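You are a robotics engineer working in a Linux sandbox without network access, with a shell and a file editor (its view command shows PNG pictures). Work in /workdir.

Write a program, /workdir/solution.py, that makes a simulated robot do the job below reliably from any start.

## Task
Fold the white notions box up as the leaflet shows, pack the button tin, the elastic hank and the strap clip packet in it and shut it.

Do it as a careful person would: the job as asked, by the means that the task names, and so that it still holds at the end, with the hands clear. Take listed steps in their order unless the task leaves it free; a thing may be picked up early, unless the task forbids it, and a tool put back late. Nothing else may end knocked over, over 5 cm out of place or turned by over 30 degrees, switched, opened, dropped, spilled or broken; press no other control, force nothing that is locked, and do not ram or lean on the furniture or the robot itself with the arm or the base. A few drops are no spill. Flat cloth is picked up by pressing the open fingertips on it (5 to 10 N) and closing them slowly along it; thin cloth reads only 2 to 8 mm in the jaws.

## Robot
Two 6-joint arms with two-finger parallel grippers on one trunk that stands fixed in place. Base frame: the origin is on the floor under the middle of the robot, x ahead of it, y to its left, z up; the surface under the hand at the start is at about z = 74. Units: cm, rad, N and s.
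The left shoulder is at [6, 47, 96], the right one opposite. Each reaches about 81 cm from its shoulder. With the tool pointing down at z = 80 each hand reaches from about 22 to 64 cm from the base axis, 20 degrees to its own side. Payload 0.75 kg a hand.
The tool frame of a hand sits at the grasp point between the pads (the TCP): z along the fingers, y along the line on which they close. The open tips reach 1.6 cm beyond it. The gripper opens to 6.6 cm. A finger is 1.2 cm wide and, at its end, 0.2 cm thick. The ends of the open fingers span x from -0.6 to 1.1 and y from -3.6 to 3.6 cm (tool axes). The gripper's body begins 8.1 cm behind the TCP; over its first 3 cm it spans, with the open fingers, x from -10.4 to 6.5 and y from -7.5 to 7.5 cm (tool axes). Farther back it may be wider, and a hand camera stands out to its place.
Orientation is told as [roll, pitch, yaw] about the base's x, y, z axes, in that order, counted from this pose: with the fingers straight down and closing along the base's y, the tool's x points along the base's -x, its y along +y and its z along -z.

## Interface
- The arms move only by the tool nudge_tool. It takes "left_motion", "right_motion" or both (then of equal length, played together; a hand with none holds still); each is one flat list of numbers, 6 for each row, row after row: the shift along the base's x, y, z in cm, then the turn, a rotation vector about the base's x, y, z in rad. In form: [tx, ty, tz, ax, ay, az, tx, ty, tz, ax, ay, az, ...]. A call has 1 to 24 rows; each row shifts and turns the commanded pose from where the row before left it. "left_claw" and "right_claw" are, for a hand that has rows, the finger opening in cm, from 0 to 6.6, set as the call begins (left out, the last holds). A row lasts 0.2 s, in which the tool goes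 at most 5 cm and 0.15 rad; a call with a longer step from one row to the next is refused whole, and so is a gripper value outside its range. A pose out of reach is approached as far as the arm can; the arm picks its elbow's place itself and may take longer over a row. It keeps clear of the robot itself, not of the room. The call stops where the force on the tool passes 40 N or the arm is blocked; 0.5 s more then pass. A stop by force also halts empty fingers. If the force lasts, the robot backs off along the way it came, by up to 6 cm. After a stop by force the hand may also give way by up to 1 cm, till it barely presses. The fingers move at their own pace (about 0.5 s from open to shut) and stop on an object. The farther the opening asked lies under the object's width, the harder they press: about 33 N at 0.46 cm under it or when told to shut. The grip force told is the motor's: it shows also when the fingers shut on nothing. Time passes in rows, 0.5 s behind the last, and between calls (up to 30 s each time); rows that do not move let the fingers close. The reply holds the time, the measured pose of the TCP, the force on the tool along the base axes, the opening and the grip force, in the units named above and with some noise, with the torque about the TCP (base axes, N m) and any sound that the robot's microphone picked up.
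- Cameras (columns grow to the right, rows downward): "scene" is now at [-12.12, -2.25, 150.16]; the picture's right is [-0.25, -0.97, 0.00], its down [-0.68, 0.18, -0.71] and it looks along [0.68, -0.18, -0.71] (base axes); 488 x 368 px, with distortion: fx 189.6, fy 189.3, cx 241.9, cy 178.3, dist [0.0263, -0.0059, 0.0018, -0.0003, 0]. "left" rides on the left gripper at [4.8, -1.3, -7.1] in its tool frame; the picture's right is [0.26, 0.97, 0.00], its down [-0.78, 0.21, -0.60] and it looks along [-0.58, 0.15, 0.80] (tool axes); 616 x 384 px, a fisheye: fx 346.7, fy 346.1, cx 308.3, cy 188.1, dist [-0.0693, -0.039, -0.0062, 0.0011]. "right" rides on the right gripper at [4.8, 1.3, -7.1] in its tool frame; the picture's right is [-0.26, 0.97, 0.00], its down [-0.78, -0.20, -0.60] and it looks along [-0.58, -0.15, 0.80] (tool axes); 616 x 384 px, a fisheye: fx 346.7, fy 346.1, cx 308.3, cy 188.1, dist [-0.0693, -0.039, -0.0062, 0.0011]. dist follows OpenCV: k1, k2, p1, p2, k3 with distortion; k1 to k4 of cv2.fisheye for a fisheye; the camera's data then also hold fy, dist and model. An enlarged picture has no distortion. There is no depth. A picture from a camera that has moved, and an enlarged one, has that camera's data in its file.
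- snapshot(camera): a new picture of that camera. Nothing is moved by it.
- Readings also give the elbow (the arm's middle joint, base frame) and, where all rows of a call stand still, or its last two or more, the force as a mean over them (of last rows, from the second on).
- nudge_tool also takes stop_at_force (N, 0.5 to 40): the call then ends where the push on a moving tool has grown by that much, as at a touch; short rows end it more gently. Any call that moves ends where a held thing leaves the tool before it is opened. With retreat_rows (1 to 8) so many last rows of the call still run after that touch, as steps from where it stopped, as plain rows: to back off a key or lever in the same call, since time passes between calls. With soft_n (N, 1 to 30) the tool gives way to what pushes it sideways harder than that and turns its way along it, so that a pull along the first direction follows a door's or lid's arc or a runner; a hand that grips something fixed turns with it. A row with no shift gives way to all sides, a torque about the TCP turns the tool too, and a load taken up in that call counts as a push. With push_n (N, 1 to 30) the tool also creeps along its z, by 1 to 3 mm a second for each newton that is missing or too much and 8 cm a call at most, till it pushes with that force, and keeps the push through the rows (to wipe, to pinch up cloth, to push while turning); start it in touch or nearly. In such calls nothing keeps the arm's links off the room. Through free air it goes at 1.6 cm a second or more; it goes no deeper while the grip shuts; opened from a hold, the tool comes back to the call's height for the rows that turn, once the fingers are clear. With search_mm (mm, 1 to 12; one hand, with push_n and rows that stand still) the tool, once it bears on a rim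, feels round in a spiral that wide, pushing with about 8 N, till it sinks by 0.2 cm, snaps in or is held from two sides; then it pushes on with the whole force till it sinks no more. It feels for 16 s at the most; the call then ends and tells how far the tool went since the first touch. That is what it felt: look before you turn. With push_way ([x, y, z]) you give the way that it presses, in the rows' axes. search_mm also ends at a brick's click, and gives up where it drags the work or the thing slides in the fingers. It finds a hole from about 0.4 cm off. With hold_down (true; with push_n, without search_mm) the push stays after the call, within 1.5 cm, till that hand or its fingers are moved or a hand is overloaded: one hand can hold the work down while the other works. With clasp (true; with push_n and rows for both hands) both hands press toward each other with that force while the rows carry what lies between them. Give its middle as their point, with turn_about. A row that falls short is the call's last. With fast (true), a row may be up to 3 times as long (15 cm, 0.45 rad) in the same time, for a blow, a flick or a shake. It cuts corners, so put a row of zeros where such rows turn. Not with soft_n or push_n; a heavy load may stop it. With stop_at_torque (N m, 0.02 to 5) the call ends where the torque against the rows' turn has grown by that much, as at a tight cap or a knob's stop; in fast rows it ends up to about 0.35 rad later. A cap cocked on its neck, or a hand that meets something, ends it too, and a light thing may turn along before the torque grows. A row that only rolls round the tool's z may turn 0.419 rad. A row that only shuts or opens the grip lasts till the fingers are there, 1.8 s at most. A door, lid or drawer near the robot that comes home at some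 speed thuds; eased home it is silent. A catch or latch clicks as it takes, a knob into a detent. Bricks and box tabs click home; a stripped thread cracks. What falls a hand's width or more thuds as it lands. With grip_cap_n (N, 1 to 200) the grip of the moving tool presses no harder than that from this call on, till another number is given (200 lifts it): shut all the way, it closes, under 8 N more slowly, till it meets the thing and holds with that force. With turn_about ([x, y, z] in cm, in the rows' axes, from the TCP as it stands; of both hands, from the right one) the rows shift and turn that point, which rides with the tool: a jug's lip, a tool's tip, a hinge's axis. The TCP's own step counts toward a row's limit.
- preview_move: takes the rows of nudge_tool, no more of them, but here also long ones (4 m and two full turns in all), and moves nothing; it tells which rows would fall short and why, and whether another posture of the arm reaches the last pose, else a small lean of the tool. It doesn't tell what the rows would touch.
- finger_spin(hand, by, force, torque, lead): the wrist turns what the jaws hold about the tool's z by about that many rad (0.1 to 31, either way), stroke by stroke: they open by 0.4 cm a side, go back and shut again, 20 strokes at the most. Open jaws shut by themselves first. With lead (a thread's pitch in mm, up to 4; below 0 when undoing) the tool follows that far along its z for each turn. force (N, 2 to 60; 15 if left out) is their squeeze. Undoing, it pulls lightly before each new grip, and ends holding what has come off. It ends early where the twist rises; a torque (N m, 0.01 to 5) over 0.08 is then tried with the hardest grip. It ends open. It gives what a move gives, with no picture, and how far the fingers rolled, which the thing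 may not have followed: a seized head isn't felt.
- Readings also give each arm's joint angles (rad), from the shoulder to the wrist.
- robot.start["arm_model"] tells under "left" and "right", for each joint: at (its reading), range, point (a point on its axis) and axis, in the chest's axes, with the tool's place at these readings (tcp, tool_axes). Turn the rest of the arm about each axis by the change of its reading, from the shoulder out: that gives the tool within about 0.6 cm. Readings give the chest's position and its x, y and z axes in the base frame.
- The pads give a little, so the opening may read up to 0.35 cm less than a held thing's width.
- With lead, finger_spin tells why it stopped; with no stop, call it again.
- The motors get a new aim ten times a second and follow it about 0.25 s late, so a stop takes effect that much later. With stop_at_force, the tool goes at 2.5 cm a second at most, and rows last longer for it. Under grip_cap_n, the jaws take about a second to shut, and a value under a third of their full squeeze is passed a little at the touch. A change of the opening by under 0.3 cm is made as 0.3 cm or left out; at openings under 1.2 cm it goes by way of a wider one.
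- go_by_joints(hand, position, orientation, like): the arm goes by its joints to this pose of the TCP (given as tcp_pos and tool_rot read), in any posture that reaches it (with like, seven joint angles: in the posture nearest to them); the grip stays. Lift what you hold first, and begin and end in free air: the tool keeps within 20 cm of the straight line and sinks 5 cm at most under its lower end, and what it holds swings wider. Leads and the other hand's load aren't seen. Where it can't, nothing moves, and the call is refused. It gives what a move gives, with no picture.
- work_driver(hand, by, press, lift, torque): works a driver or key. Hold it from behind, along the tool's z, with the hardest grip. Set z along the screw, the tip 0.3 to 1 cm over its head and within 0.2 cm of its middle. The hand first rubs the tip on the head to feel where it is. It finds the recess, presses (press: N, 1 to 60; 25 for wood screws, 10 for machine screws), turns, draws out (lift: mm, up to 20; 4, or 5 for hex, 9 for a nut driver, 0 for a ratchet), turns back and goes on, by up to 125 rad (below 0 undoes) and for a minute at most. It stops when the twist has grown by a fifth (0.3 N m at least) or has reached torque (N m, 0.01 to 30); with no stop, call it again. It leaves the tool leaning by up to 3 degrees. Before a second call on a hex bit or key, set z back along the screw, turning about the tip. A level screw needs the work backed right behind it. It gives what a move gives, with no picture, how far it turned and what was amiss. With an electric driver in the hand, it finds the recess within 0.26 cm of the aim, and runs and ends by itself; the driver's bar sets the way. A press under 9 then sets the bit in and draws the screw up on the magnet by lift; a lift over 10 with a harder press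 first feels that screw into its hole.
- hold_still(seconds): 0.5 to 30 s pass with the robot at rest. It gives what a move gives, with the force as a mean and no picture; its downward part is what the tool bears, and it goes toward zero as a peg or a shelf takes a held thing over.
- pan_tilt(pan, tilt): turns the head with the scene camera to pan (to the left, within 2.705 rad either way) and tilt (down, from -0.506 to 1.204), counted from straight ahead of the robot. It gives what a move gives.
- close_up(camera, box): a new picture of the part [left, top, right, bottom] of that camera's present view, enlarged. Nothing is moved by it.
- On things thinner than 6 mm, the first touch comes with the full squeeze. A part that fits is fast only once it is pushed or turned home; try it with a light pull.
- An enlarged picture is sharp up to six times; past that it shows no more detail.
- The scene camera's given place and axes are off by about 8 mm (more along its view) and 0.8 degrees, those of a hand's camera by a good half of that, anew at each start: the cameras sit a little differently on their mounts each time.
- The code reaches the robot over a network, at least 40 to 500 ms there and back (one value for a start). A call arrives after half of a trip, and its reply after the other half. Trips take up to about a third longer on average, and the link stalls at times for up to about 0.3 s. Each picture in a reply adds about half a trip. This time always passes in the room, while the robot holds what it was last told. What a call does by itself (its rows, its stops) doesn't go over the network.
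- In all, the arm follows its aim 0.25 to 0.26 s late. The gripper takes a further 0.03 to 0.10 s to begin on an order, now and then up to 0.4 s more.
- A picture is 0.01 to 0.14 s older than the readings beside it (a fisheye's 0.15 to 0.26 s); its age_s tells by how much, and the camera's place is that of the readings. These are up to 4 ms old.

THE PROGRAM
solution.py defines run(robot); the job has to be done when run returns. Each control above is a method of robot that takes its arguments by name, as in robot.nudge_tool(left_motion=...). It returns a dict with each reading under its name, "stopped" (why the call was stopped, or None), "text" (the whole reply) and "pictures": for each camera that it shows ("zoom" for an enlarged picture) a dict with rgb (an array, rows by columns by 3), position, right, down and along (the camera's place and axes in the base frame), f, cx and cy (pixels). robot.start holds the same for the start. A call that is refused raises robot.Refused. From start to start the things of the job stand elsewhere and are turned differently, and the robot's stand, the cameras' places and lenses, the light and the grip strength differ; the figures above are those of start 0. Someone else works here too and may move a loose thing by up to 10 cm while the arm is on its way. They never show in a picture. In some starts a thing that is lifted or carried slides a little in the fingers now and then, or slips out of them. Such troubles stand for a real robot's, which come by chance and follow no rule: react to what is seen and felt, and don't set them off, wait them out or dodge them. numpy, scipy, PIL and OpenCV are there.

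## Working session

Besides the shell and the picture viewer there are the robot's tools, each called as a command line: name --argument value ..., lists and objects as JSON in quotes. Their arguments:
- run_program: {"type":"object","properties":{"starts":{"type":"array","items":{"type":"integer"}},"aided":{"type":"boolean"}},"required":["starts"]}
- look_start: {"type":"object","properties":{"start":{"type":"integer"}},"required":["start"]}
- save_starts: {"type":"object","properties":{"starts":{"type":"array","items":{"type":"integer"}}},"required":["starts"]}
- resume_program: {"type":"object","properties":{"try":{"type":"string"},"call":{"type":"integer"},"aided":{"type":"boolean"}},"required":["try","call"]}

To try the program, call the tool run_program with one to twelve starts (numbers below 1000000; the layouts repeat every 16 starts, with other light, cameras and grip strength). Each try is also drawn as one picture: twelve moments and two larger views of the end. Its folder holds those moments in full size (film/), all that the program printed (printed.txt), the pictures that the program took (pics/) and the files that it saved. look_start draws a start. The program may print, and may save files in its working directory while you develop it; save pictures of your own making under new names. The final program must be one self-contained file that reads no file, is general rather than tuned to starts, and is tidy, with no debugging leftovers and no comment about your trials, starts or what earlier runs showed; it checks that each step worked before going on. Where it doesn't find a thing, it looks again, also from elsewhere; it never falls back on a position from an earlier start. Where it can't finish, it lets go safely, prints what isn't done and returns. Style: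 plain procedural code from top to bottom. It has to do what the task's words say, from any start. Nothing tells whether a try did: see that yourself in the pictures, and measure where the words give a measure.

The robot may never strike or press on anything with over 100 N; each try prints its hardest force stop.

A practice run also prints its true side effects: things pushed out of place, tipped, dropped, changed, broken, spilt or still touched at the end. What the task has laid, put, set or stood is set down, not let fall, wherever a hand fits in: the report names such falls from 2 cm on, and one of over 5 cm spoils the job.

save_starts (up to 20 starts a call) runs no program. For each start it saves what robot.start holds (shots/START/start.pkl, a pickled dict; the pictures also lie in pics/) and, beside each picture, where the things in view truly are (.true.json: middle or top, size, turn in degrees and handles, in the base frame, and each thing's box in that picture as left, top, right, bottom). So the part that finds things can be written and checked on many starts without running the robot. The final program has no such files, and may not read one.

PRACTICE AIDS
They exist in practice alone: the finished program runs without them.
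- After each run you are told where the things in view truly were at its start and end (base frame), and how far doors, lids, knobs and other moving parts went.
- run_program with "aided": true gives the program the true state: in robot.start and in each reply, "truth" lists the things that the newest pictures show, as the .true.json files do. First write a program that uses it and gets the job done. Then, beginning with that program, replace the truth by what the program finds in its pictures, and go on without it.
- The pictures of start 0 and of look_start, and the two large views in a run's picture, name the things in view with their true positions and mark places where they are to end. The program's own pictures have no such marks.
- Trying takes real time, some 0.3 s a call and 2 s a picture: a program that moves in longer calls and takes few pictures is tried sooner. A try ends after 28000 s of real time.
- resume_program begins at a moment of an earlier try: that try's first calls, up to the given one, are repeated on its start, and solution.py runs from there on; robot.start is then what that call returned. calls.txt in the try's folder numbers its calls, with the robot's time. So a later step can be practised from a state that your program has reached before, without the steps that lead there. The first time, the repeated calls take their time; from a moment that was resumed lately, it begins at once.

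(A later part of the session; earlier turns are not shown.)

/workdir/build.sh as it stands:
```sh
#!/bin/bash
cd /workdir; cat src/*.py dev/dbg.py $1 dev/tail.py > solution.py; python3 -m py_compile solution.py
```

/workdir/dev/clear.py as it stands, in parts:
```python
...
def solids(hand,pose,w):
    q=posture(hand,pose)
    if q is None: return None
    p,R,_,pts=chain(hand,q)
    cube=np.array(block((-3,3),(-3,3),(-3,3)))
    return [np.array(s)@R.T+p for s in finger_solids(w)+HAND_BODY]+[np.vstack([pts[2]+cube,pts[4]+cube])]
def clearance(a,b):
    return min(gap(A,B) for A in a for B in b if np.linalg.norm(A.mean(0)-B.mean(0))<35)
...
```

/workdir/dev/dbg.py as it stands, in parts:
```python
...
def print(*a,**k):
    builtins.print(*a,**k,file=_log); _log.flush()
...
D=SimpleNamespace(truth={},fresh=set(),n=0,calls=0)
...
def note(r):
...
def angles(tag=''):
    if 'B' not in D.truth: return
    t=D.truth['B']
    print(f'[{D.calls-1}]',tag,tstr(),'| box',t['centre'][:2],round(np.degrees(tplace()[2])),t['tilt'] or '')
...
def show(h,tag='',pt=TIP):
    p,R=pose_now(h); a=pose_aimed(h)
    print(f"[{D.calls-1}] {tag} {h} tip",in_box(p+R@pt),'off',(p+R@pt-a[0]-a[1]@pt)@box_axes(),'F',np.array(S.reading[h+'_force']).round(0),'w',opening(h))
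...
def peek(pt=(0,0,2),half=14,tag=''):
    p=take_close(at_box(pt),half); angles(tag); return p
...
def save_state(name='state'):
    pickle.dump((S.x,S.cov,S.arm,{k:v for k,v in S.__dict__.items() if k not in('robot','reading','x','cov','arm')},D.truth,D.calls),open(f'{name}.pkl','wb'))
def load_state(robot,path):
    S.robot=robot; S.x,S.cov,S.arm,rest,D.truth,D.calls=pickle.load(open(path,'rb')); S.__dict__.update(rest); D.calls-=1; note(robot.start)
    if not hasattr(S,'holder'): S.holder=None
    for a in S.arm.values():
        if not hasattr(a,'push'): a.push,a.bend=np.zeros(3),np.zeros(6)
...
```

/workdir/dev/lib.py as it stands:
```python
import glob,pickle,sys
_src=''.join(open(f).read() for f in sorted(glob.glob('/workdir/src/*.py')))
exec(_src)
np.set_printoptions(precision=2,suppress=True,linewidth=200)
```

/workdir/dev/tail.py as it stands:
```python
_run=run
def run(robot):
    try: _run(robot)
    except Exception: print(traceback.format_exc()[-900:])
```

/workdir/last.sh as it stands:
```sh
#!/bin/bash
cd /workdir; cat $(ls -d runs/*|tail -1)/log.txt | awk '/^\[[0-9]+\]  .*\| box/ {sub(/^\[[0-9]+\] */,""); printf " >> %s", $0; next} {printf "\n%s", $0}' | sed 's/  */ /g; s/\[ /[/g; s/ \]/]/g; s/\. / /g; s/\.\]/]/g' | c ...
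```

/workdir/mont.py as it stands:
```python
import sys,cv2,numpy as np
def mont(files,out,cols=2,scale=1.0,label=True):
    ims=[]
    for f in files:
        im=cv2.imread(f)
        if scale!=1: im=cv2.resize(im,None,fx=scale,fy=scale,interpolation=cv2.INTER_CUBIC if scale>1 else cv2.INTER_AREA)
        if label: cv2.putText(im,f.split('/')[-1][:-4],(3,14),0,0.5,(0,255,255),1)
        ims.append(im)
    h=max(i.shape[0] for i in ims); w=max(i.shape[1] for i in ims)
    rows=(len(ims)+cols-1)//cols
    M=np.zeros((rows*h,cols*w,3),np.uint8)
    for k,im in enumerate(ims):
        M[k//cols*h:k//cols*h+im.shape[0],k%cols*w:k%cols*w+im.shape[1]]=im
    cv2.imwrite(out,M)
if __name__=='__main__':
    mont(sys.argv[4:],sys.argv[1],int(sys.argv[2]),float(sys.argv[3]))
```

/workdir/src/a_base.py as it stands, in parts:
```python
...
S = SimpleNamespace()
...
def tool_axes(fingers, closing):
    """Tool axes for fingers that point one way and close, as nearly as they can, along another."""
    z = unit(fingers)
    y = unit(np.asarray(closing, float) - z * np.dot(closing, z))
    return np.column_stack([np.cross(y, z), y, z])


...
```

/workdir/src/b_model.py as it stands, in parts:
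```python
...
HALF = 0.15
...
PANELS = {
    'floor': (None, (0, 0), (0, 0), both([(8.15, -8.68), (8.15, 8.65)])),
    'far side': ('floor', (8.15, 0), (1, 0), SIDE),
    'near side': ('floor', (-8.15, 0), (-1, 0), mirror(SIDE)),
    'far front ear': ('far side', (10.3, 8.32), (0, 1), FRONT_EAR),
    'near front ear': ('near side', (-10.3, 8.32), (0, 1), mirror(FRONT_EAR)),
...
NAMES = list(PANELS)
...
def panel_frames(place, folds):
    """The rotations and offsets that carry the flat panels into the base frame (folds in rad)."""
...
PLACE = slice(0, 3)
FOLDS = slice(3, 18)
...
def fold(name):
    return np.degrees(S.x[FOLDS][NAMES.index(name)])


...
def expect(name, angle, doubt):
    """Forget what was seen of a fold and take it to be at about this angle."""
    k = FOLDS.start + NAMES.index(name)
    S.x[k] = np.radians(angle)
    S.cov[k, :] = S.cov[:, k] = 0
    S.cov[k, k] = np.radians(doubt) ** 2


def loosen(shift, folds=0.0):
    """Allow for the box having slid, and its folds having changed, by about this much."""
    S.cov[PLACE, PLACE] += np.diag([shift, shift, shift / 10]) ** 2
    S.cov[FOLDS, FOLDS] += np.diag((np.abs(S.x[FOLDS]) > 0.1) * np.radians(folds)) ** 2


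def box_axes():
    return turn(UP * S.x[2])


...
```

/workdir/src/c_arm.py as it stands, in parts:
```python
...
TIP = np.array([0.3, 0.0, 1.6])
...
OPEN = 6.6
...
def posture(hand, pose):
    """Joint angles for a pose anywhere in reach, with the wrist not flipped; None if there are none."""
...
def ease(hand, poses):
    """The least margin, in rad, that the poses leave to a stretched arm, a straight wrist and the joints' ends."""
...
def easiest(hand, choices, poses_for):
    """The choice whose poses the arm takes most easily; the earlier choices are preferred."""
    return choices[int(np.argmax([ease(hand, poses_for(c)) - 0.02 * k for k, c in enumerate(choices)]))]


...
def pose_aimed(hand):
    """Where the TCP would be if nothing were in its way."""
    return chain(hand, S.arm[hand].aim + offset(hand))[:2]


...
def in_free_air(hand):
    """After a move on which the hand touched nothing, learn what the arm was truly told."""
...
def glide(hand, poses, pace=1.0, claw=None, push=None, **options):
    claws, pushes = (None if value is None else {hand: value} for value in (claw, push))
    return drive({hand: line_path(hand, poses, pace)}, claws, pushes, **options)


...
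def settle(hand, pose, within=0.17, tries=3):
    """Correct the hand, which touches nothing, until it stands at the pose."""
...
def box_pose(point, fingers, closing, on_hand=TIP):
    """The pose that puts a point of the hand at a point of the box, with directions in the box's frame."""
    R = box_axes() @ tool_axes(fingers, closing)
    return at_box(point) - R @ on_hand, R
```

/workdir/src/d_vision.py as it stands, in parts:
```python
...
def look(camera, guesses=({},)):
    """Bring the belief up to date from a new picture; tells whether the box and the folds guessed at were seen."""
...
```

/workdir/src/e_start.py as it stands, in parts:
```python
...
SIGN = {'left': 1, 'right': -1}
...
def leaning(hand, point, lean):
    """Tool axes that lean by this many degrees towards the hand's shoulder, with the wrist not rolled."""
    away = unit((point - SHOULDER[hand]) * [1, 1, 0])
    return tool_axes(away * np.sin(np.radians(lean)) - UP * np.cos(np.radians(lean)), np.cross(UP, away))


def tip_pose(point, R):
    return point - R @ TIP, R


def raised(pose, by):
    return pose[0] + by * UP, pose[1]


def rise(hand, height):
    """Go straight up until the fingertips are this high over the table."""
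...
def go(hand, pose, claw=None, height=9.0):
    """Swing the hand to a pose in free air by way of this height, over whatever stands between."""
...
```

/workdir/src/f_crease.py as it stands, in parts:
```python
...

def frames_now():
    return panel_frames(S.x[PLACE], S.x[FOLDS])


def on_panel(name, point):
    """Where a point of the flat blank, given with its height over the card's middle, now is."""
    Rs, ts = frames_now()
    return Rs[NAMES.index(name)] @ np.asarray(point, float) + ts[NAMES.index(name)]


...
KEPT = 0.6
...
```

```bash
cd /workdir; python3 - <<'E'
import json
for t in json.load(open('shots/10/pics/000_scene.true.json')) if isinstance(json.load(open('shots/10/pics/000_scene.true.json')),list) else json.load(open('shots/10/pics/000_scene.true.json')).items():
    print(str(t)[:520])
E
ls runs/002_start1/pics runs/003_start12/pics runs/004_start10/pics | head -60
```

```text
('time_s', 0.0)
('things', [{'name': 'white notions box', 'centre': [40.4, 8.5, 74.1], 'size': [16.3, 17.3, 0.3], 'yaw': 180.0, 'tilt': 0, 'foot_top_z': [74.0, 74.3], 'box': [202, 151, 256, 191]}, {'name': 'button tin', 'centre': [33.7, 36.0, 75.0], 'size': [5.0, 5.0, 2.1], 'yaw': -88.0, 'tilt': 0, 'foot_top_z': [74.0, 76.1], 'box': [139, 172, 156, 187]}, {'name': 'white notions box inside', 'top': [40.4, 8.3, 74.3], 'size': [13.6, 13.6], 'yaw': 180.0}, {'name': 'elastic hank', 'centre': [44.0, 38.2, 74.9], 'size': [7.8, 4.0, 1.8]
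runs/002_start1/pics:
000_left.json
000_left.png
000_right.json
000_right.png
000_scene.json
000_scene.png

runs/003_start12/pics:
000_left.json
000_left.png
000_right.json
000_right.png
000_scene.json
000_scene.png
003_scene.json
003_scene.png
004_zoom.json
004_zoom.png
005_zoom.json
005_zoom.png

runs/004_start10/pics:
000_left.json
000_left.png
000_right.json
000_right.png
000_scene.json
000_scene.png
003_scene.json
003_scene.png
004_zoom.json
004_zoom.png
005_zoom.json
005_zoom.png
006_zoom.json
006_zoom.png
008_right.json
008_right.png
009_zoom.json
009_zoom.png
010_zoom.json
010_zoom.png
011_zoom.json
011_zoom.png
012_zoom.json
012_zoom.png
```

View /workdir/runs/003_start12/pics/004_zoom.png

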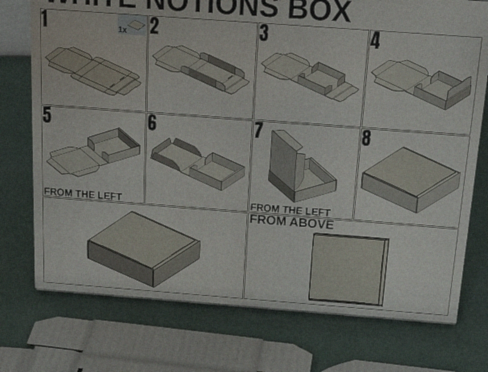

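```bash
cd /workdir; python3 - <<'E'
import json
for t in json.load(open('shots/10/pics/000_scene.true.json'))['things']:
    t.pop('box',None); print(str(t)[:420])
E
```

```text
{'name': 'white notions box', 'centre': [40.4, 8.5, 74.1], 'size': [16.3, 17.3, 0.3], 'yaw': 180.0, 'tilt': 0, 'foot_top_z': [74.0, 74.3]}
{'name': 'button tin', 'centre': [33.7, 36.0, 75.0], 'size': [5.0, 5.0, 2.1], 'yaw': -88.0, 'tilt': 0, 'foot_top_z': [74.0, 76.1]}
{'name': 'white notions box inside', 'top': [40.4, 8.3, 74.3], 'size': [13.6, 13.6], 'yaw': 180.0}
{'name': 'elastic hank', 'centre': [44.0, 38.2, 74.9], 'size': [7.8, 4.0, 1.8], 'yaw': -96.0, 'tilt': 0, 'foot_top_z': [74.0, 75.8]}
{'name': 'strap clip packet', 'centre': [42.7, -33.1, 75.0], 'size': [6.2, 4.2, 2.0], 'yaw': -77.0, 'tilt': 0, 'foot_top_z': [74.0, 76.0]}
{'name': 'white notions box inner wall', 'centre': [40.4, 24.2, 74.1], 'handles': [[40.4, 25.5, 74.1]], 'moves': 'turns', 'axis': [1.0, 0.0, 0.0], 'pivot': [40.4, 22.1, 74.1], 'now': 0.0, 'shut_open': [90.0, 0.0]}
{'name': 'white notions box wall top', 'centre': [40.4, 21.8, 74.1], 'moves': 'turns', 'axis': [1.0, 0.0, 0.0], 'pivot': [40.4, 21.4, 74.1], 'now': -0.0, 'shut_open': [90.0, 0.0]}
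{'name': 'white notions box front wall', 'centre': [40.4, 19.3, 74.1], 'moves': 'turns', 'axis': [1.0, 0.0, 0.0], 'pivot': [40.4, 17.1, 74.1], 'now': -0.0, 'shut_open': [90.0, 0.0]}
{'name': 'white notions box right front ear', 'centre': [30.1, 19.5, 74.1], 'handles': [[30.5, 21.6, 74.1]], 'moves': 'turns', 'axis': [1.0, 0.0, 0.0], 'pivot': [30.0, 16.8, 74.1], 'now': -0.0, 'shut_open': [90.0, 0.0]}
{'name': 'white notions box left front ear', 'centre': [50.7, 19.5, 74.1], 'handles': [[49.8, 21.6, 74.1]], 'moves': 'turns', 'axis': [1.0, 0.0, 0.0], 'pivot': [50.8, 16.8, 74.1], 'now': -0.0, 'shut_open': [90.0, 0.0]}
{'name': 'white notions box right back ear', 'centre': [30.1, -2.3, 74.1], 'handles': [[30.5, -4.1, 74.1]], 'moves': 'turns', 'axis': [-1.0, 0.0, 0.0], 'pivot': [30.0, 0.1, 74.1], 'now': 0.0, 'shut_open': [90.0, 0.0]}
{'name': 'white notions box right side', 'centre': [30.1, 8.5, 74.1], 'moves': 'turns', 'axis': [0.0, 1.0, 0.0], 'pivot': [32.3, 8.5, 74.1], 'now': 0.0, 'shut_open': [90.0, 0.0]}
{'name': 'white notions box right lid wing', 'centre': [31.0, -12.9, 74.1], 'handles': [[30.0, -13.9, 74.1]], 'moves': 'turns', 'axis': [0.0, 1.0, 0.0], 'pivot': [32.7, -12.7, 74.1], 'now': 0.0, 'shut_open': [90.0, 0.0]}
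{'name': 'white notions box back wall', 'centre': [40.4, -2.4, 74.1], 'moves': 'turns', 'axis': [-1.0, 0.0, 0.0], 'pivot': [40.4, -0.2, 74.1], 'now': -0.0, 'shut_open': [90.0, 0.0]}
{'name': 'white notions box lid', 'centre': [40.4, -12.7, 74.1], 'moves': 'turns', 'axis': [-1.0, 0.0, 0.0], 'pivot': [40.4, -4.5, 74.1], 'now': 0.0, 'shut_open': [90.0, 0.0]}
{'name': 'white notions box left side', 'centre': [50.7, 8.4, 74.1], 'moves': 'turns', 'axis': [0.0, -1.0, 0.0], 'pivot': [48.6, 8.4, 74.1], 'now': 0.0, 'shut_open': [90.0, 0.0]}
```

```bash
cd /workdir; python3 - <<'E'
import re
s=open('src/f_crease.py').read()
s=s.replace('''def frames_now():
    return panel_frames(S.x[PLACE], S.x[FOLDS])


def on_panel(name, point):
    """Where a point of the flat blank, given with its height over the card's middle, now is."""
    Rs, ts = frames_now()
    return Rs[NAMES.index(name)] @ np.asarray(point, float) + ts[NAMES.index(name)]
''','''def on_panel(name, point, angles=None):
    """Where a point of the flat blank, given with its height over the card's middle, is, or is at other fold angles."""
    folds = np.radians([(angles or {}).get(n, fold(n)) for n in NAMES])
    Rs, ts = panel_frames(S.x[PLACE], folds)
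    return Rs[NAMES.index(name)] @ np.asarray(point, float) + ts[NAMES.index(name)]
''')
open('src/f_crease.py','w').write(s)
E
cat > src/g_ears.py <<'E'


# ---------------------------------------------------------------- the ears

def ear_pose(hand, name, angle, gap=0.0):
    """The pose with the shut fingers behind an ear that stands at this angle."""
    side, end = np.sign(PANELS[name][1])
    point = on_panel(name, [12.2 * side, 11.5 * end, -HALF - 0.8 - gap], {name: angle})
    R = box_axes() @ tool_axes([0, -0.35 * SIGN[hand], -1], S.ear_closing)
    return point - R @ (TIP - [0, 0, 1.6]), R


def push_ear(hand, name, goal):
    start = fold(name)
    go(hand, ear_pose(hand, name, start, 1.2), 0.0, 6.5)
    stopped = glide(hand, [ear_pose(hand, name, angle) for angle in np.linspace(start, goal, 16)], 1.0)
    show(hand, 'pushed'); peek()
    if not stopped:
        note(S.robot.hold_still(seconds=12))
        peek()
        glide(hand, [ear_pose(hand, name, angle) for angle in np.linspace(goal, KEPT * goal - 20, 6)], 1.5)
    rise(hand, 6.5)
E
cat > tmp/c1.py <<'E'
exec(open('/workdir/dev/clear.py').read())
expect('far side',82,1); expect('near side',82,1)
for hand,other,end in (('left','right','front'),('right','left','back')):
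    s=SIGN[hand]
    H=solids(other,box_pose([0,-4*s,.45],[0,.7*s,-1],[0,1,0]),0)
    for cl in ([0,1,0],[-1,0,0],[1,0,0],[.7,.7,0],[-.7,.7,0]):
        S.ear_closing=cl
        out=[]
        for side in ('far','near'):
            P=[ear_pose(hand,f'{side} {end} ear',a) for a in (-10,30,60,90,120,150)]
            W=[solids(hand,p,0) for p in P]
            if any(w is None for w in W): out.append('none'); continue
            out.append('%s ease %.2f clear %.1f xmin %.1f'%(side,ease(hand,P),min(clearance(H,w) for w in W),min(x[:,0].min() for w in W for x in w[:6])))
        print(hand,cl,out)
E
python3 tmp/c1.py
```

```text
left [0, 1, 0] ['far ease 0.47 clear 5.1 xmin 37.5', 'near ease 0.31 clear 5.1 xmin 21.8']
left [-1, 0, 0] ['far ease 0.48 clear 5.7 xmin 35.8', 'near ease 0.29 clear 5.7 xmin 20.1']
left [1, 0, 0] ['far ease 0.47 clear 4.3 xmin 35.8', 'near ease 0.30 clear 4.4 xmin 20.1']
left [0.7, 0.7, 0] ['far ease 0.47 clear 5.4 xmin 36.2', 'near ease 0.31 clear 4.8 xmin 20.5']
left [-0.7, 0.7, 0] ['far ease 0.47 clear 5.6 xmin 36.2', 'near ease 0.30 clear 5.4 xmin 20.5']
right [0, 1, 0] ['far ease 0.33 clear 5.1 xmin 37.5', 'near ease 0.37 clear 5.1 xmin 21.8']
right [-1, 0, 0] ['far ease 0.34 clear 4.4 xmin 35.8', 'near ease 0.37 clear 4.4 xmin 20.1']
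right [1, 0, 0] ['far ease 0.35 clear 5.7 xmin 35.8', 'near ease 0.36 clear 5.7 xmin 20.1']
right [0.7, 0.7, 0] ['far ease 0.34 clear 5.6 xmin 36.2', 'near ease 0.37 clear 5.4 xmin 20.5']
right [-0.7, 0.7, 0] ['far ease 0.33 clear 5.4 xmin 36.2', 'near ease 0.38 clear 4.9 xmin 20.5']
```

```bash
cd /workdir; sed -i 's/S.ear_closing/[-SIGN[hand], 0, 0]/' src/g_ears.py; cat > dev/e20.py <<'E'
def run(robot):
    load_state(robot,'/workdir/runs/040_start10/state.pkl')
    h='left'
    for name in ('near front ear','far front ear'):
        push_ear(h,name,145)
        glide(h,[raised(ear_pose(h,name,90),4.5)],2.0,OPEN); in_free_air(h)
        loosen(0.3,3)
        print('look',look(h,[{name:a} for a in (85,60,105)]))
        peek()
    save_state(); print('saved at',D.calls-1)
E
./build.sh dev/e20.py
```

```text
(no output)
```

resume_program --try "040_start10" --call 160 --aided true

```text
start 10: the program ran to its end; ended at 248 s after 22 calls; force stops 0; side effects: notions box is still touched; picture: runs/041_start10/film.png
truly, at the start (base frame, cm): white notions box middle [40.4, 8.5, 74.1], turned 180.0 degrees; button tin middle [33.7, 36.0, 75.0], turned -88.0 degrees; white notions box inside top [40.4, 8.3, 74.3], turned 180.0 degrees; elastic hank middle [44.0, 38.2, 74.9], turned -96.0 degrees; strap clip packet middle [42.7, -33.1, 75.0], turned -77.0 degrees; white notions box inner wall middle [40.4, 24.2, 74.1], turned to 0.0 degrees (shut 90.0, open 0.0); white notions box wall top middle [40.4, 21.8, 74.1], turned to -0.0 degrees (shut 90.0, open 0.0); white notions box front wall middle [40.4, 19.3, 74.1], turned to -0.0 degrees (shut 90.0, open 0.0); white notions box right front ear middle [30.1, 19.5, 74.1], turned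 to -0.0 degrees (shut 90.0, open 0.0); white notions box left front ear middle [50.7, 19.5, 74.1], turned to -0.0 degrees (shut 90.0, open 0.0); white notions box right back ear middle [30.1, -2.3, 74.1], turned to 0.0 degrees (shut 90.0, open 0.0); white notions box right side middle [30.1, 8.5, 74.1], turned to 0.0 degrees (shut 90.0, open 0.0); white notions box right lid wing middle [31.0, -12.9, 74.1], turned to 0.0 degrees (shut 90.0, open 0.0); white notions box back wall middle [40.4, -2.4, 74.1], turned to -0.0 degrees (shut 90.0, open 0.0); white notions box lid middle [40.4, -12.7, 74.1], turned to 0.0 degrees (shut 90.0, open 0.0); white notions box left side middle [50.7, 8.4, 74.1], turned to 0.0 degrees (shut 90.0, open 0.0)
truly, at the end (base frame, cm): white notions box middle [38.6, 3.0, 74.1], turned 179.0 degrees; button tin middle [33.7, 36.0, 75.0], turned -88.0 degrees; white notions box inside top [38.6, 2.8, 74.3], turned 179.0 degrees; elastic hank middle [44.0, 38.2, 74.9], turned -96.0 degrees; strap clip packet middle [42.6, -33.3, 75.0], turned -77.0 degrees; white notions box back wall middle [38.5, -7.8, 74.2], turned to 0.3 degrees (shut 90.0, open 0.0); white notions box left front ear middle [46.9, 13.9, 76.3], turned to 8.4 degrees (shut 90.0, open 0.0); white notions box left side middle [47.2, 2.9, 76.3], turned to 80.2 degrees (shut 90.0, open 0.0); white notions box left back ear middle [47.1, -7.9, 76.2], turned to -1.3 degrees (shut 90.0, open 0.0); white notions box right side middle [30.2, 3.1, 76.3], turned to 83.0 degrees (shut 90.0, open 0.0); white notions box right back ear middle [30.1, -7.7, 76.3], turned to -1.1 degrees (shut 90.0, open 0.0); white notions box front wall middle [38.8, 13.8, 74.2], turned to 0.3 degrees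 (shut 90.0, open 0.0); white notions box wall top middle [38.8, 16.3, 74.2], turned to -0.1 degrees (shut 90.0, open 0.0); white notions box inner wall middle [38.8, 18.8, 74.2], turned to 0.8 degrees (shut 90.0, open 0.0); white notions box right front ear middle [30.5, 14.1, 76.3], turned to 2.8 degrees (shut 90.0, open 0.0); white notions box lid middle [38.4, -18.1, 74.2], turned to -0.3 degrees (shut 90.0, open 0.0)
truly, parts that move: white notions box inner wall turns from 90 (shut) to 0 (open) degrees: 0 at the start, 0 to 1.5 on the way, 0.8 at the end; white notions box wall top turns from 90 (shut) to 0 (open) degrees: -0 at the start, -0.3 to 0.9 on the way, -0.1 at the end; white notions box front wall turns from 90 (shut) to 0 (open) degrees: -0 at the start, -2.9 to 0.3 on the way, 0.3 at the end; white notions box right front ear turns from 90 (shut) to 0 (open) degrees: -0 at the start, -11 to 5.5 on the way, 2.8 at the end; white notions box left front ear turns from 90 (shut) to 0 (open) degrees: -0 at the start, -1.5 to 11.2 on the way, 8.4 at the end; white notions box right back ear turns from 90 (shut) to 0 (open) degrees: 0 at the start, -11 to 0.1 on the way, -1.1 at the end; white notions box right side turns from 90 (shut) to 0 (open) degrees: 0 at the start, 0 to 139.7 on the way, 83 at the end; white notions box right lid wing turns from 90 (shut) to 0 (open) degrees: 0 at the start, 0 to 0.1 on the way, 0.1 at the end
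```

```bash
cd /workdir; ./last.sh; cd runs/041_start10; ls pics/*.png ov*; cd ../..; python3 mont.py tmp/m.png 3 0.85 $(ls runs/041_start10/pics/*zoom.png | head -6)
```

```text
[163] pushed left tip [-6.34 5.91 3.05] off [-0.21 0.18 0.04] F [-6 7 5] w 0.0 >> FS=80 NS=120 | box [38.6, 3.1] 0 >> FS=80 NS=120 | box [38.6, 3.1] 0 
[170] fit left share 0.98 n 154 sur 2.7 place [38.56 3.5] -0.6 FS=81 NS=82 NFE=4 >> true FS=80 NS=83 NFE=3 | box [38.6, 3.1] 0 
look True >> FS=80 NS=83 NFE=3 | box [38.6, 3.1] 0 
[174] pushed left tip [8.51 8.39 3.24] off [2.28 2.66 0.18] F [-11 19 9] w 0.0 >> FS=93 NS=83 FFE=11 NFE=3 | box [38.6, 3.0] 0 >> FS=92 NS=83 FFE=11 NFE=3 | box [38.7, 3.0] -1 
[181] POOR FIT left share 0.88 n 140 shows False t 1.1
[181] fit left share 0.88 n 140 sur 1.0 place [38.74 3.28] -1.2 FS=80 NS=82 FFE=85 NFE=4 >> true FS=80 NS=83 FFE=8 NFE=3 | box [38.6, 3.0] -1 
look False >> FS=80 NS=83 FFE=8 NFE=3 | box [38.6, 3.0] -1 
saved at 182

ov_170_left.jpg
ov_181_left.jpg
ov_181_poor.jpg
pics/188_left.png
pics/193_zoom.png
pics/196_zoom.png
pics/200_left.png
pics/201_zoom.png
pics/206_zoom.png
pics/209_zoom.png
pics/213_left.png
pics/214_zoom.png
```

View /workdir/tmp/m.png

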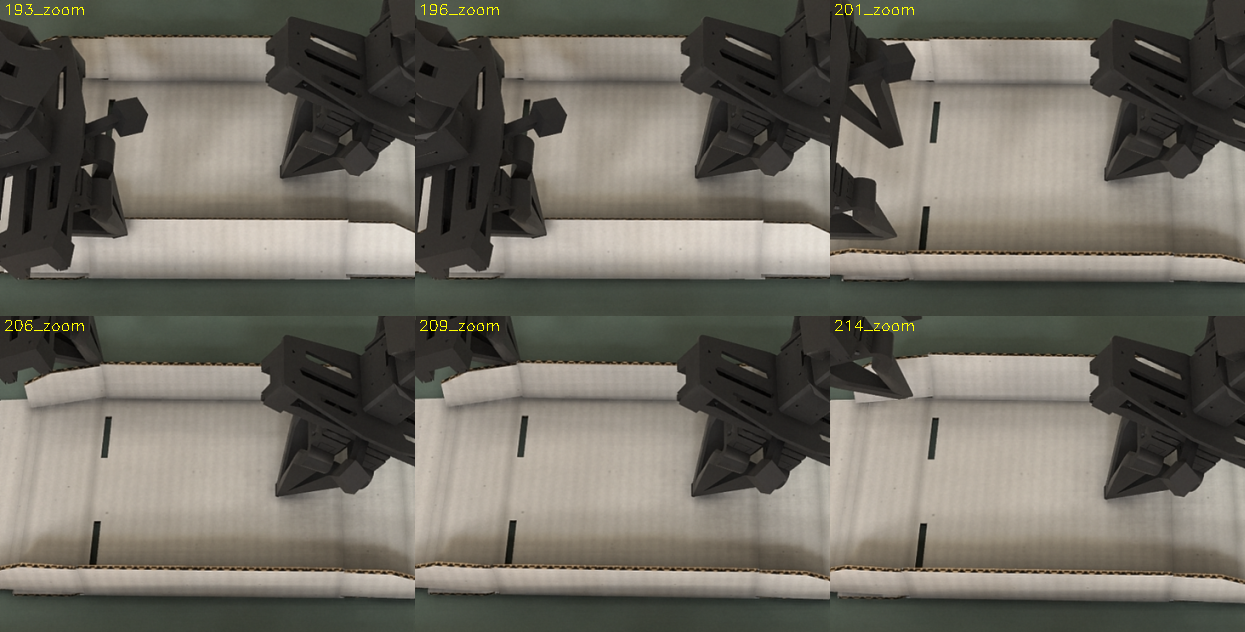

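```bash
cd /workdir; cat > src/g_ears.py <<'E'


# ---------------------------------------------------------------- the ears

def ear_pose(name, angle, wall=86.0):
    """The pose with an ear, which stands at this angle, between the fingertips; the camera is at its free end."""
    side, end = np.sign(PANELS[name][1])
    angles = {name: angle, PANELS[name][0]: wall}
    tip, over, beyond = (on_panel(name, [x * side, y * end, 0], angles) for x, y in ((10, 11.7), (11, 11.7), (10, 12.7)))
    return tip_pose(tip, tool_axes(tip - over, np.cross(tip - over, beyond - tip)))


def turn_ear(hand, name, goal):
    start = fold(name)
    pose = ear_pose(name, start, fold(PANELS[name][0]))
    above = pose[0] - 3.6 * pose[1][:, 2], pose[1]
    go(hand, above, 2.4, 6.5)
    settle(hand, above, 0.25)
    stopped = glide(hand, [pose], 1.0)
    stopped = stopped or glide(hand, [ear_pose(name, start)] * 5, 1.0, 0.0, grip_cap_n=8)
    show(hand, 'gripped'); peek()
    for part in np.array_split(np.linspace(start, goal, 24), 3):
        stopped = stopped or glide(hand, [ear_pose(name, angle) for angle in part], 2.0)
        show(hand, f'pushed {part[-1]:.0f}'); peek()
    if not stopped:
        note(S.robot.hold_still(seconds=12))
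        peek()
        glide(hand, [ear_pose(name, angle) for angle in np.linspace(goal, KEPT * goal, 10)], 2.0)
    glide(hand, [pose_aimed(hand)] * 2, 1.0, 2.0)
    rise(hand, 6.5)
E
cat > tmp/c1.py <<'E'
exec(open('/workdir/dev/clear.py').read())
for y in (3.5,1.5):
  S.x[1]=y
  for hand,other,end in (('left','right','front'),('right','left','back')):
    s=SIGN[hand]
    H=solids(other,box_pose([0,-4*s,.45],[0,.7*s,-1],[0,1,0]),0)
    for side in ('far','near'):
        P=[ear_pose(f'{side} {end} ear',a) for a in (0,30,60,90,120,150)]
        W=[solids(hand,p,0) for p in P]
        print(y,hand,side,'ease %.2f'%ease(hand,P),[None if w is None else (round(clearance(H,w),1),round(min(x[:,0].min() for x in w[:6])),round(posture(hand,p)[5],1),round(posture(hand,p)[2],2)) for w,p in zip(W,P)])
print(S.arm['left'].range)
E
python3 tmp/c1.py | sed 's/np.float64//g'
```

```text
3.5 left far ease 0.29 [(5.5, 39, (-0.9), (1.23)), (8.3, 37, (-0.4), (1.29)), (5.6, 37, (0.2), (1.3)), (3.9, 37, (0.7), (1.25)), (4.6, 37, (1.3), (1.16)), (3.8, 37, (1.8), (1.04))]
3.5 left near ease -37.62 [(5.6, 21, (-0.5), (1.94)), (8.3, 22, (-1.1), (1.88)), (5.6, 21, (-1.6), (1.81)), (3.9, 21, (-2.1), (1.74)), (4.6, 21, (-2.6), (1.69)), None]
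3.5 right far ease -61.40 [(5.5, 39, (-0.8), (0.86)), (8.3, 37, (-0.3), (0.94)), (5.6, 37, (0.3), (0.94)), (3.9, 37, (0.8), (0.86)), (4.6, 37, (1.4), (0.7)), None]
3.5 right near ease -25.76 [(5.6, 21, (-0.5), (1.66)), (8.3, 22, (-1.0), (1.61)), (5.6, 21, (-1.5), (1.53)), (3.9, 21, (-2.1), (1.44)), (4.6, 21, (-2.6), (1.38)), None]
1.5 left far ease 0.23 [(5.5, 39, (-0.9), (1.14)), (8.3, 37, (-0.4), (1.2)), (5.6, 37, (0.2), (1.21)), (3.9, 37, (0.7), (1.16)), (4.6, 37, (1.3), (1.06)), (3.8, 37, (1.8), (0.92))]
1.5 left near ease -33.82 [(5.6, 21, (-0.5), (1.86)), (8.3, 22, (-1.1), (1.81)), (5.6, 21, (-1.6), (1.74)), (3.9, 21, (-2.1), (1.66)), (4.6, 21, (-2.6), (1.61)), None]
1.5 right far ease -2.11 [(5.5, 39, (-0.9), (0.99)), (8.3, 37, (-0.3), (1.06)), (5.6, 37, (0.2), (1.06)), (3.9, 37, (0.8), (0.99)), (4.6, 37, (1.3), (0.87)), None]
1.5 right near ease -28.72 [(5.6, 21, (-0.5), (1.75)), (8.3, 22, (-1.0), (1.69)), (5.6, 21, (-1.6), (1.61)), (3.9, 21, (-2.1), (1.54)), (4.6, 21, (-2.6), (1.48)), None]
[[-3.05  3.05]
 [-1.82  1.22]
 [ 0.03  3.11]
 [-3.05  3.05]
 [-1.83  2.2 ]
 [-3.05  3.05]]
```

```bash
cd /workdir; cat > src/g_ears.py <<'E'


# ---------------------------------------------------------------- the ears

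FORK = 0.9


def ear_pose(hand, name, angle, lean, lead=0.0):
    """The pose with an ear, which stands at this angle, between the fingertips; the camera is at its free end."""
    side, end = np.sign(PANELS[name][1])
    tip = on_panel(name, [9.9 * side, 12.0 * end, lead], {name: angle})
    turned = np.radians(5 + 0.8 * angle)
    free_end = box_axes() @ [-side * np.sin(turned), end * np.cos(turned), 0]
    fingers = leaning(hand, tip, lean)[:, 2]
    return tip_pose(tip, tool_axes(fingers, np.cross(fingers, free_end)))


def turn_ear(hand, name, goal):
    """Take an ear loosely between the fingers and turn it inwards, low down, so that its wall doesn't give way."""
    start = fold(name)
    lean = easiest(hand, (0, 5, 10, 15), lambda lean: [ear_pose(hand, name, a, lean) for a in np.linspace(start, goal, 5)])
    pose = ear_pose(hand, name, start, lean)
    go(hand, raised(pose, 3.6), 3.0, 6.5)
    settle(hand, raised(pose, 3.6), 0.25)
    stopped = glide(hand, [pose], 1.0)
    show(hand, f'lean {lean} down'); peek()
    for part in np.array_split(np.linspace(start, goal, 24), 3):
        stopped = stopped or glide(hand, [ear_pose(hand, name, angle, lean, 0.2) for angle in part], 2.0, FORK)
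        show(hand, f'pushed {part[-1]:.0f}'); peek()
    if not stopped:
        note(S.robot.hold_still(seconds=12))
        peek()
        glide(hand, [ear_pose(hand, name, angle, lean) for angle in np.linspace(goal, KEPT * goal, 10)], 2.0)
    glide(hand, [pose_aimed(hand)] * 2, 1.0, 2.0)
    rise(hand, 6.5)
E
cat > tmp/c1.py <<'E'
exec(open('/workdir/dev/clear.py').read())
expect('far side',82,1); expect('near side',82,1)
for y in (3.5,):
  S.x[1]=y
  for hand,other,end in (('left','right','front'),('right','left','back')):
    s=SIGN[hand]
    H=solids(other,box_pose([0,-4*s,.45],[0,.7*s,-1],[0,1,0]),0)
    for side in ('far','near'):
      for lean in (0,5,10):
        P=[ear_pose(hand,f'{side} {end} ear',a,lean) for a in (0,30,60,90,120,150)]
        W=[solids(hand,p,0) for p in P]
        print(y,hand,side,lean,'ease %.2f'%ease(hand,P),[None if w is None else (round(clearance(H,w),1),round(posture(hand,p)[5],1)) for w,p in zip(W,P)])
E
python3 tmp/c1.py | sed 's/np.float64//g'
cat > dev/e20.py <<'E'
def run(robot):
    load_state(robot,'/workdir/runs/040_start10/state.pkl')
    h='left'
    for name in ('near front ear','far front ear'):
        turn_ear(h,name,145)
        glide(h,[raised(ear_pose(h,name,90,5),5)],2.0,OPEN); in_free_air(h)
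        loosen(0.3,3)
        print('look',look(h,[{name:a} for a in (85,60,105)]))
        peek()
    save_state(); print('saved at',D.calls-1)
E
./build.sh dev/e20.py
```

```text
3.5 left far 0 ease 0.33 [(5.8, (-0.8)), (7.8, (-0.4)), (5.6, (0.1)), (4.0, (0.5)), (2.3, (1.0)), (2.8, (1.4))]
3.5 left far 5 ease 0.39 [(5.8, (-0.8)), (7.6, (-0.4)), (6.2, (0.1)), (4.5, (0.5)), (2.5, (1.0)), (3.4, (1.4))]
3.5 left far 10 ease 0.45 [(6.0, (-0.8)), (7.5, (-0.4)), (6.8, (0.1)), (4.9, (0.5)), (2.9, (1.0)), (4.0, (1.4))]
3.5 left near 0 ease 0.29 [(5.8, (-0.7)), (7.9, (-1.2)), (5.6, (-1.6)), (4.0, (-2.0)), (2.4, (-2.4)), (2.8, (-2.8))]
3.5 left near 5 ease 0.29 [(6.9, (-0.7)), (8.9, (-1.2)), (6.4, (-1.6)), (4.8, (-2.0)), (3.2, (-2.4)), (3.7, (-2.8))]
3.5 left near 10 ease 0.30 [(8.1, (-0.7)), (10.0, (-1.2)), (7.2, (-1.6)), (5.6, (-2.0)), (4.1, (-2.4)), (4.5, (-2.8))]
3.5 right far 0 ease -33.51 [(5.8, (-0.7)), (7.8, (-0.3)), (5.6, (0.2)), (4.0, (0.6)), (2.3, (1.1)), None]
3.5 right far 5 ease 0.18 [(5.9, (-0.7)), (7.7, (-0.3)), (6.3, (0.2)), (4.5, (0.6)), (2.6, (1.1)), (3.5, (1.5))]
3.5 right far 10 ease 0.27 [(6.2, (-0.7)), (7.8, (-0.3)), (6.9, (0.2)), (5.1, (0.6)), (3.0, (1.1)), (4.1, (1.5))]
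3.5 right near 0 ease 0.36 [(5.8, (-0.6)), (7.9, (-1.1)), (5.6, (-1.5)), (4.0, (-1.9)), (2.4, (-2.3)), (2.9, (-2.7))]
3.5 right near 5 ease 0.37 [(6.9, (-0.6)), (8.9, (-1.1)), (6.4, (-1.5)), (4.8, (-1.9)), (3.3, (-2.3)), (3.7, (-2.7))]
3.5 right near 10 ease 0.37 [(8.1, (-0.6)), (9.9, (-1.1)), (7.2, (-1.5)), (5.7, (-1.9)), (4.1, (-2.3)), (4.5, (-2.7))]
```

resume_program --try "040_start10" --call 160 --aided true

```text
start 10: the program ran to its end; ended at 269 s after 37 calls; force stops 0; side effects: notions box is still touched; picture: runs/042_start10/film.png
truly, at the start (base frame, cm): white notions box middle [40.4, 8.5, 74.1], turned 180.0 degrees; button tin middle [33.7, 36.0, 75.0], turned -88.0 degrees; white notions box inside top [40.4, 8.3, 74.3], turned 180.0 degrees; elastic hank middle [44.0, 38.2, 74.9], turned -96.0 degrees; strap clip packet middle [42.7, -33.1, 75.0], turned -77.0 degrees; white notions box inner wall middle [40.4, 24.2, 74.1], turned to 0.0 degrees (shut 90.0, open 0.0); white notions box wall top middle [40.4, 21.8, 74.1], turned to -0.0 degrees (shut 90.0, open 0.0); white notions box front wall middle [40.4, 19.3, 74.1], turned to -0.0 degrees (shut 90.0, open 0.0); white notions box right front ear middle [30.1, 19.5, 74.1], turned to -0.0 degrees (shut 90.0, open 0.0); white notions box left front ear middle [50.7, 19.5, 74.1], turned to -0.0 degrees (shut 90.0, open 0.0); white notions box right back ear middle [30.1, -2.3, 74.1], turned to 0.0 degrees (shut 90.0, open 0.0); white notions box right side middle [30.1, 8.5, 74.1], turned to 0.0 degrees (shut 90.0, open 0.0); white notions box right lid wing middle [31.0, -12.9, 74.1], turned to 0.0 degrees (shut 90.0, open 0.0); white notions box back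 wall middle [40.4, -2.4, 74.1], turned to -0.0 degrees (shut 90.0, open 0.0); white notions box lid middle [40.4, -12.7, 74.1], turned to 0.0 degrees (shut 90.0, open 0.0); white notions box left side middle [50.7, 8.4, 74.1], turned to 0.0 degrees (shut 90.0, open 0.0)
truly, at the end (base frame, cm): white notions box middle [38.2, 3.4, 74.1], turned -179.0 degrees; button tin middle [33.7, 36.0, 75.0], turned -88.0 degrees; white notions box inside top [38.2, 3.2, 74.3], turned -179.0 degrees; elastic hank middle [44.0, 38.2, 74.9], turned -96.0 degrees; strap clip packet middle [42.7, -33.1, 75.0], turned -77.0 degrees; white notions box back wall middle [38.3, -7.5, 74.2], turned to 0.2 degrees (shut 90.0, open 0.0); white notions box left front ear middle [44.0, 12.1, 76.9], turned to 83.3 degrees (shut 90.0, open 0.0); white notions box left side middle [46.8, 3.5, 76.3], turned to 76.8 degrees (shut 90.0, open 0.0); white notions box left back ear middle [47.0, -7.3, 76.2], turned to -1.2 degrees (shut 90.0, open 0.0); white notions box right side middle [29.6, 3.2, 76.3], turned to 78.8 degrees (shut 90.0, open 0.0); white notions box front wall middle [38.0, 14.2, 74.2], turned to 0.0 degrees (shut 90.0, open 0.0); white notions box right back ear middle [29.7, -7.5, 76.2], turned to -0.7 degrees (shut 90.0, open 0.0); white notions box wall top middle [38.0, 16.7, 74.2], turned to -0.0 degrees (shut 90.0, open 0.0); white notions box right front ear middle [32.1, 12.0, 76.8], turned to 82.1 degrees (shut 90.0, open 0.0); white notions box inner wall middle [37.9, 19.1, 74.2], turned to -0.0 degrees (shut 90.0, open 0.0); white notions box lid middle [38.5, -17.8, 74.2], turned to -0.2 degrees (shut 90.0, open 0.0)
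truly, parts that move: white notions box inner wall turns from 90 (shut) to 0 (open) degrees: 0 at the start, 0 to 0 on the way, -0 at the end; white notions box wall top turns from 90 (shut) to 0 (open) degrees: -0 at the start, -0 to -0 on the way, -0 at the end; white notions box front wall turns from 90 (shut) to 0 (open) degrees: -0 at the start, -0 to -0 on the way, 0 at the end; white notions box right front ear turns from 90 (shut) to 0 (open) degrees: -0 at the start, -0.8 to 138.1 on the way, 82.1 at the end; white notions box left front ear turns from 90 (shut) to 0 (open) degrees: -0 at the start, -1.3 to 140 on the way, 83.3 at the end; white notions box right back ear turns from 90 (shut) to 0 (open) degrees: 0 at the start, -0.7 to 0 on the way, -0.7 at the end; white notions box right side turns from 90 (shut) to 0 (open) degrees: 0 at the start, 0 to 84.3 on the way, 78.8 at the end; white notions box right lid wing turns from 90 (shut) to 0 (open) degrees: 0 at the start, 0 to 0 on the way, 0 at the end
```

```bash
cd /workdir; ./last.sh; d=$(ls -d runs/*|tail -1); ls $d/ov*; python3 mont.py tmp/m.png 3 0.7 $(ls $d/pics/*zoom.png | sed -n '2p;4p;6p;8p;10p;12p') $d/ov*left.jpg
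```

```text
[164] lean 0 down left tip [-8.39 12.1 1.91] off [-0.01 0.1 0.02] F [1 -1 4] w 3.0 >> FS=80 NS=83 | box [37.9, 3.5] 2 
[166] pushed 44 left tip [-5.84 10.82 2.16] off [-0.13 -0 -0.09] F [-7 7 1] w 0.86 >> FS=80 NS=84 NFE=44 | box [37.9, 3.5] 2 
[168] pushed 95 left tip [-4.67 7.93 2.31] off [0.1 0.11 -0.08] F [-6 8 2] w 0.86 >> FS=80 NS=84 NFE=91 | box [37.9, 3.5] 2 
[170] pushed 145 left tip [-6.1 5.28 2.23] off [0.36 0.09 0.08] F [-5 8 2] w 0.86 >> FS=80 NS=80 NFE=137 | box [37.9, 3.5] 2 >> FS=80 NS=80 NFE=138 | box [37.9, 3.5] 2 
[178] fit left share 0.83 n 96 sur 1.7 place [38.11 3.84] 1.7 FS=80 NS=78 NFE=84 >> true FS=80 NS=79 NFE=82 | box [37.9, 3.5] 2 
look True >> FS=80 NS=79 NFE=82 | box [37.9, 3.5] 2 
[182] lean 10 down left tip [8.29 12.08 1.77] off [-0.18 0.08 -0.1] F [-0 0 3] w 3.02 >> FS=80 NS=79 NFE=82 | box [37.9, 3.5] 2 
[184] pushed 44 left tip [5.96 11.21 2.27] off [0.16 0.38 -0.09] F [5 -4 -5] w 0.9 >> FS=81 NS=79 FFE=36 NFE=82 | box [37.9, 3.5] 2 
[186] pushed 95 left tip [5.02 8.09 2.41] off [0.15 0.26 -0.12] F [-8 8 1] w 0.91 >> FS=80 NS=79 FFE=84 NFE=82 | box [37.9, 3.5] 2 
[188] pushed 145 left tip [6.41 5.24 2.2] off [-0.14 0.05 -0.03] F [-12 8 6] w 1.04 >> FS=79 NS=79 FFE=139 NFE=82 | box [38.0, 3.4] 2 >> FS=80 NS=79 FFE=140 NFE=82 | box [38.0, 3.4] 2 
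 STOP stopped in row 5 (left hand): the held thing left the tool; the commanded pose is now the measured one
[196] POOR FIT left share 0.98 n 90 shows False t 1.0
[196] fit left share 0.98 n 90 sur 1.4 place [38.17 3.68] 0.1 FS=76 NS=78 FFE=85 NFE=84 >> true FS=77 NS=79 FFE=83 NFE=82 | box [38.2, 3.4] 1 
look False >> FS=77 NS=79 FFE=83 NFE=82 | box [38.2, 3.4] 1 
saved at 197

runs/042_start10/ov_178_left.jpg
runs/042_start10/ov_196_left.jpg
runs/042_start10/ov_196_poor.jpg
```

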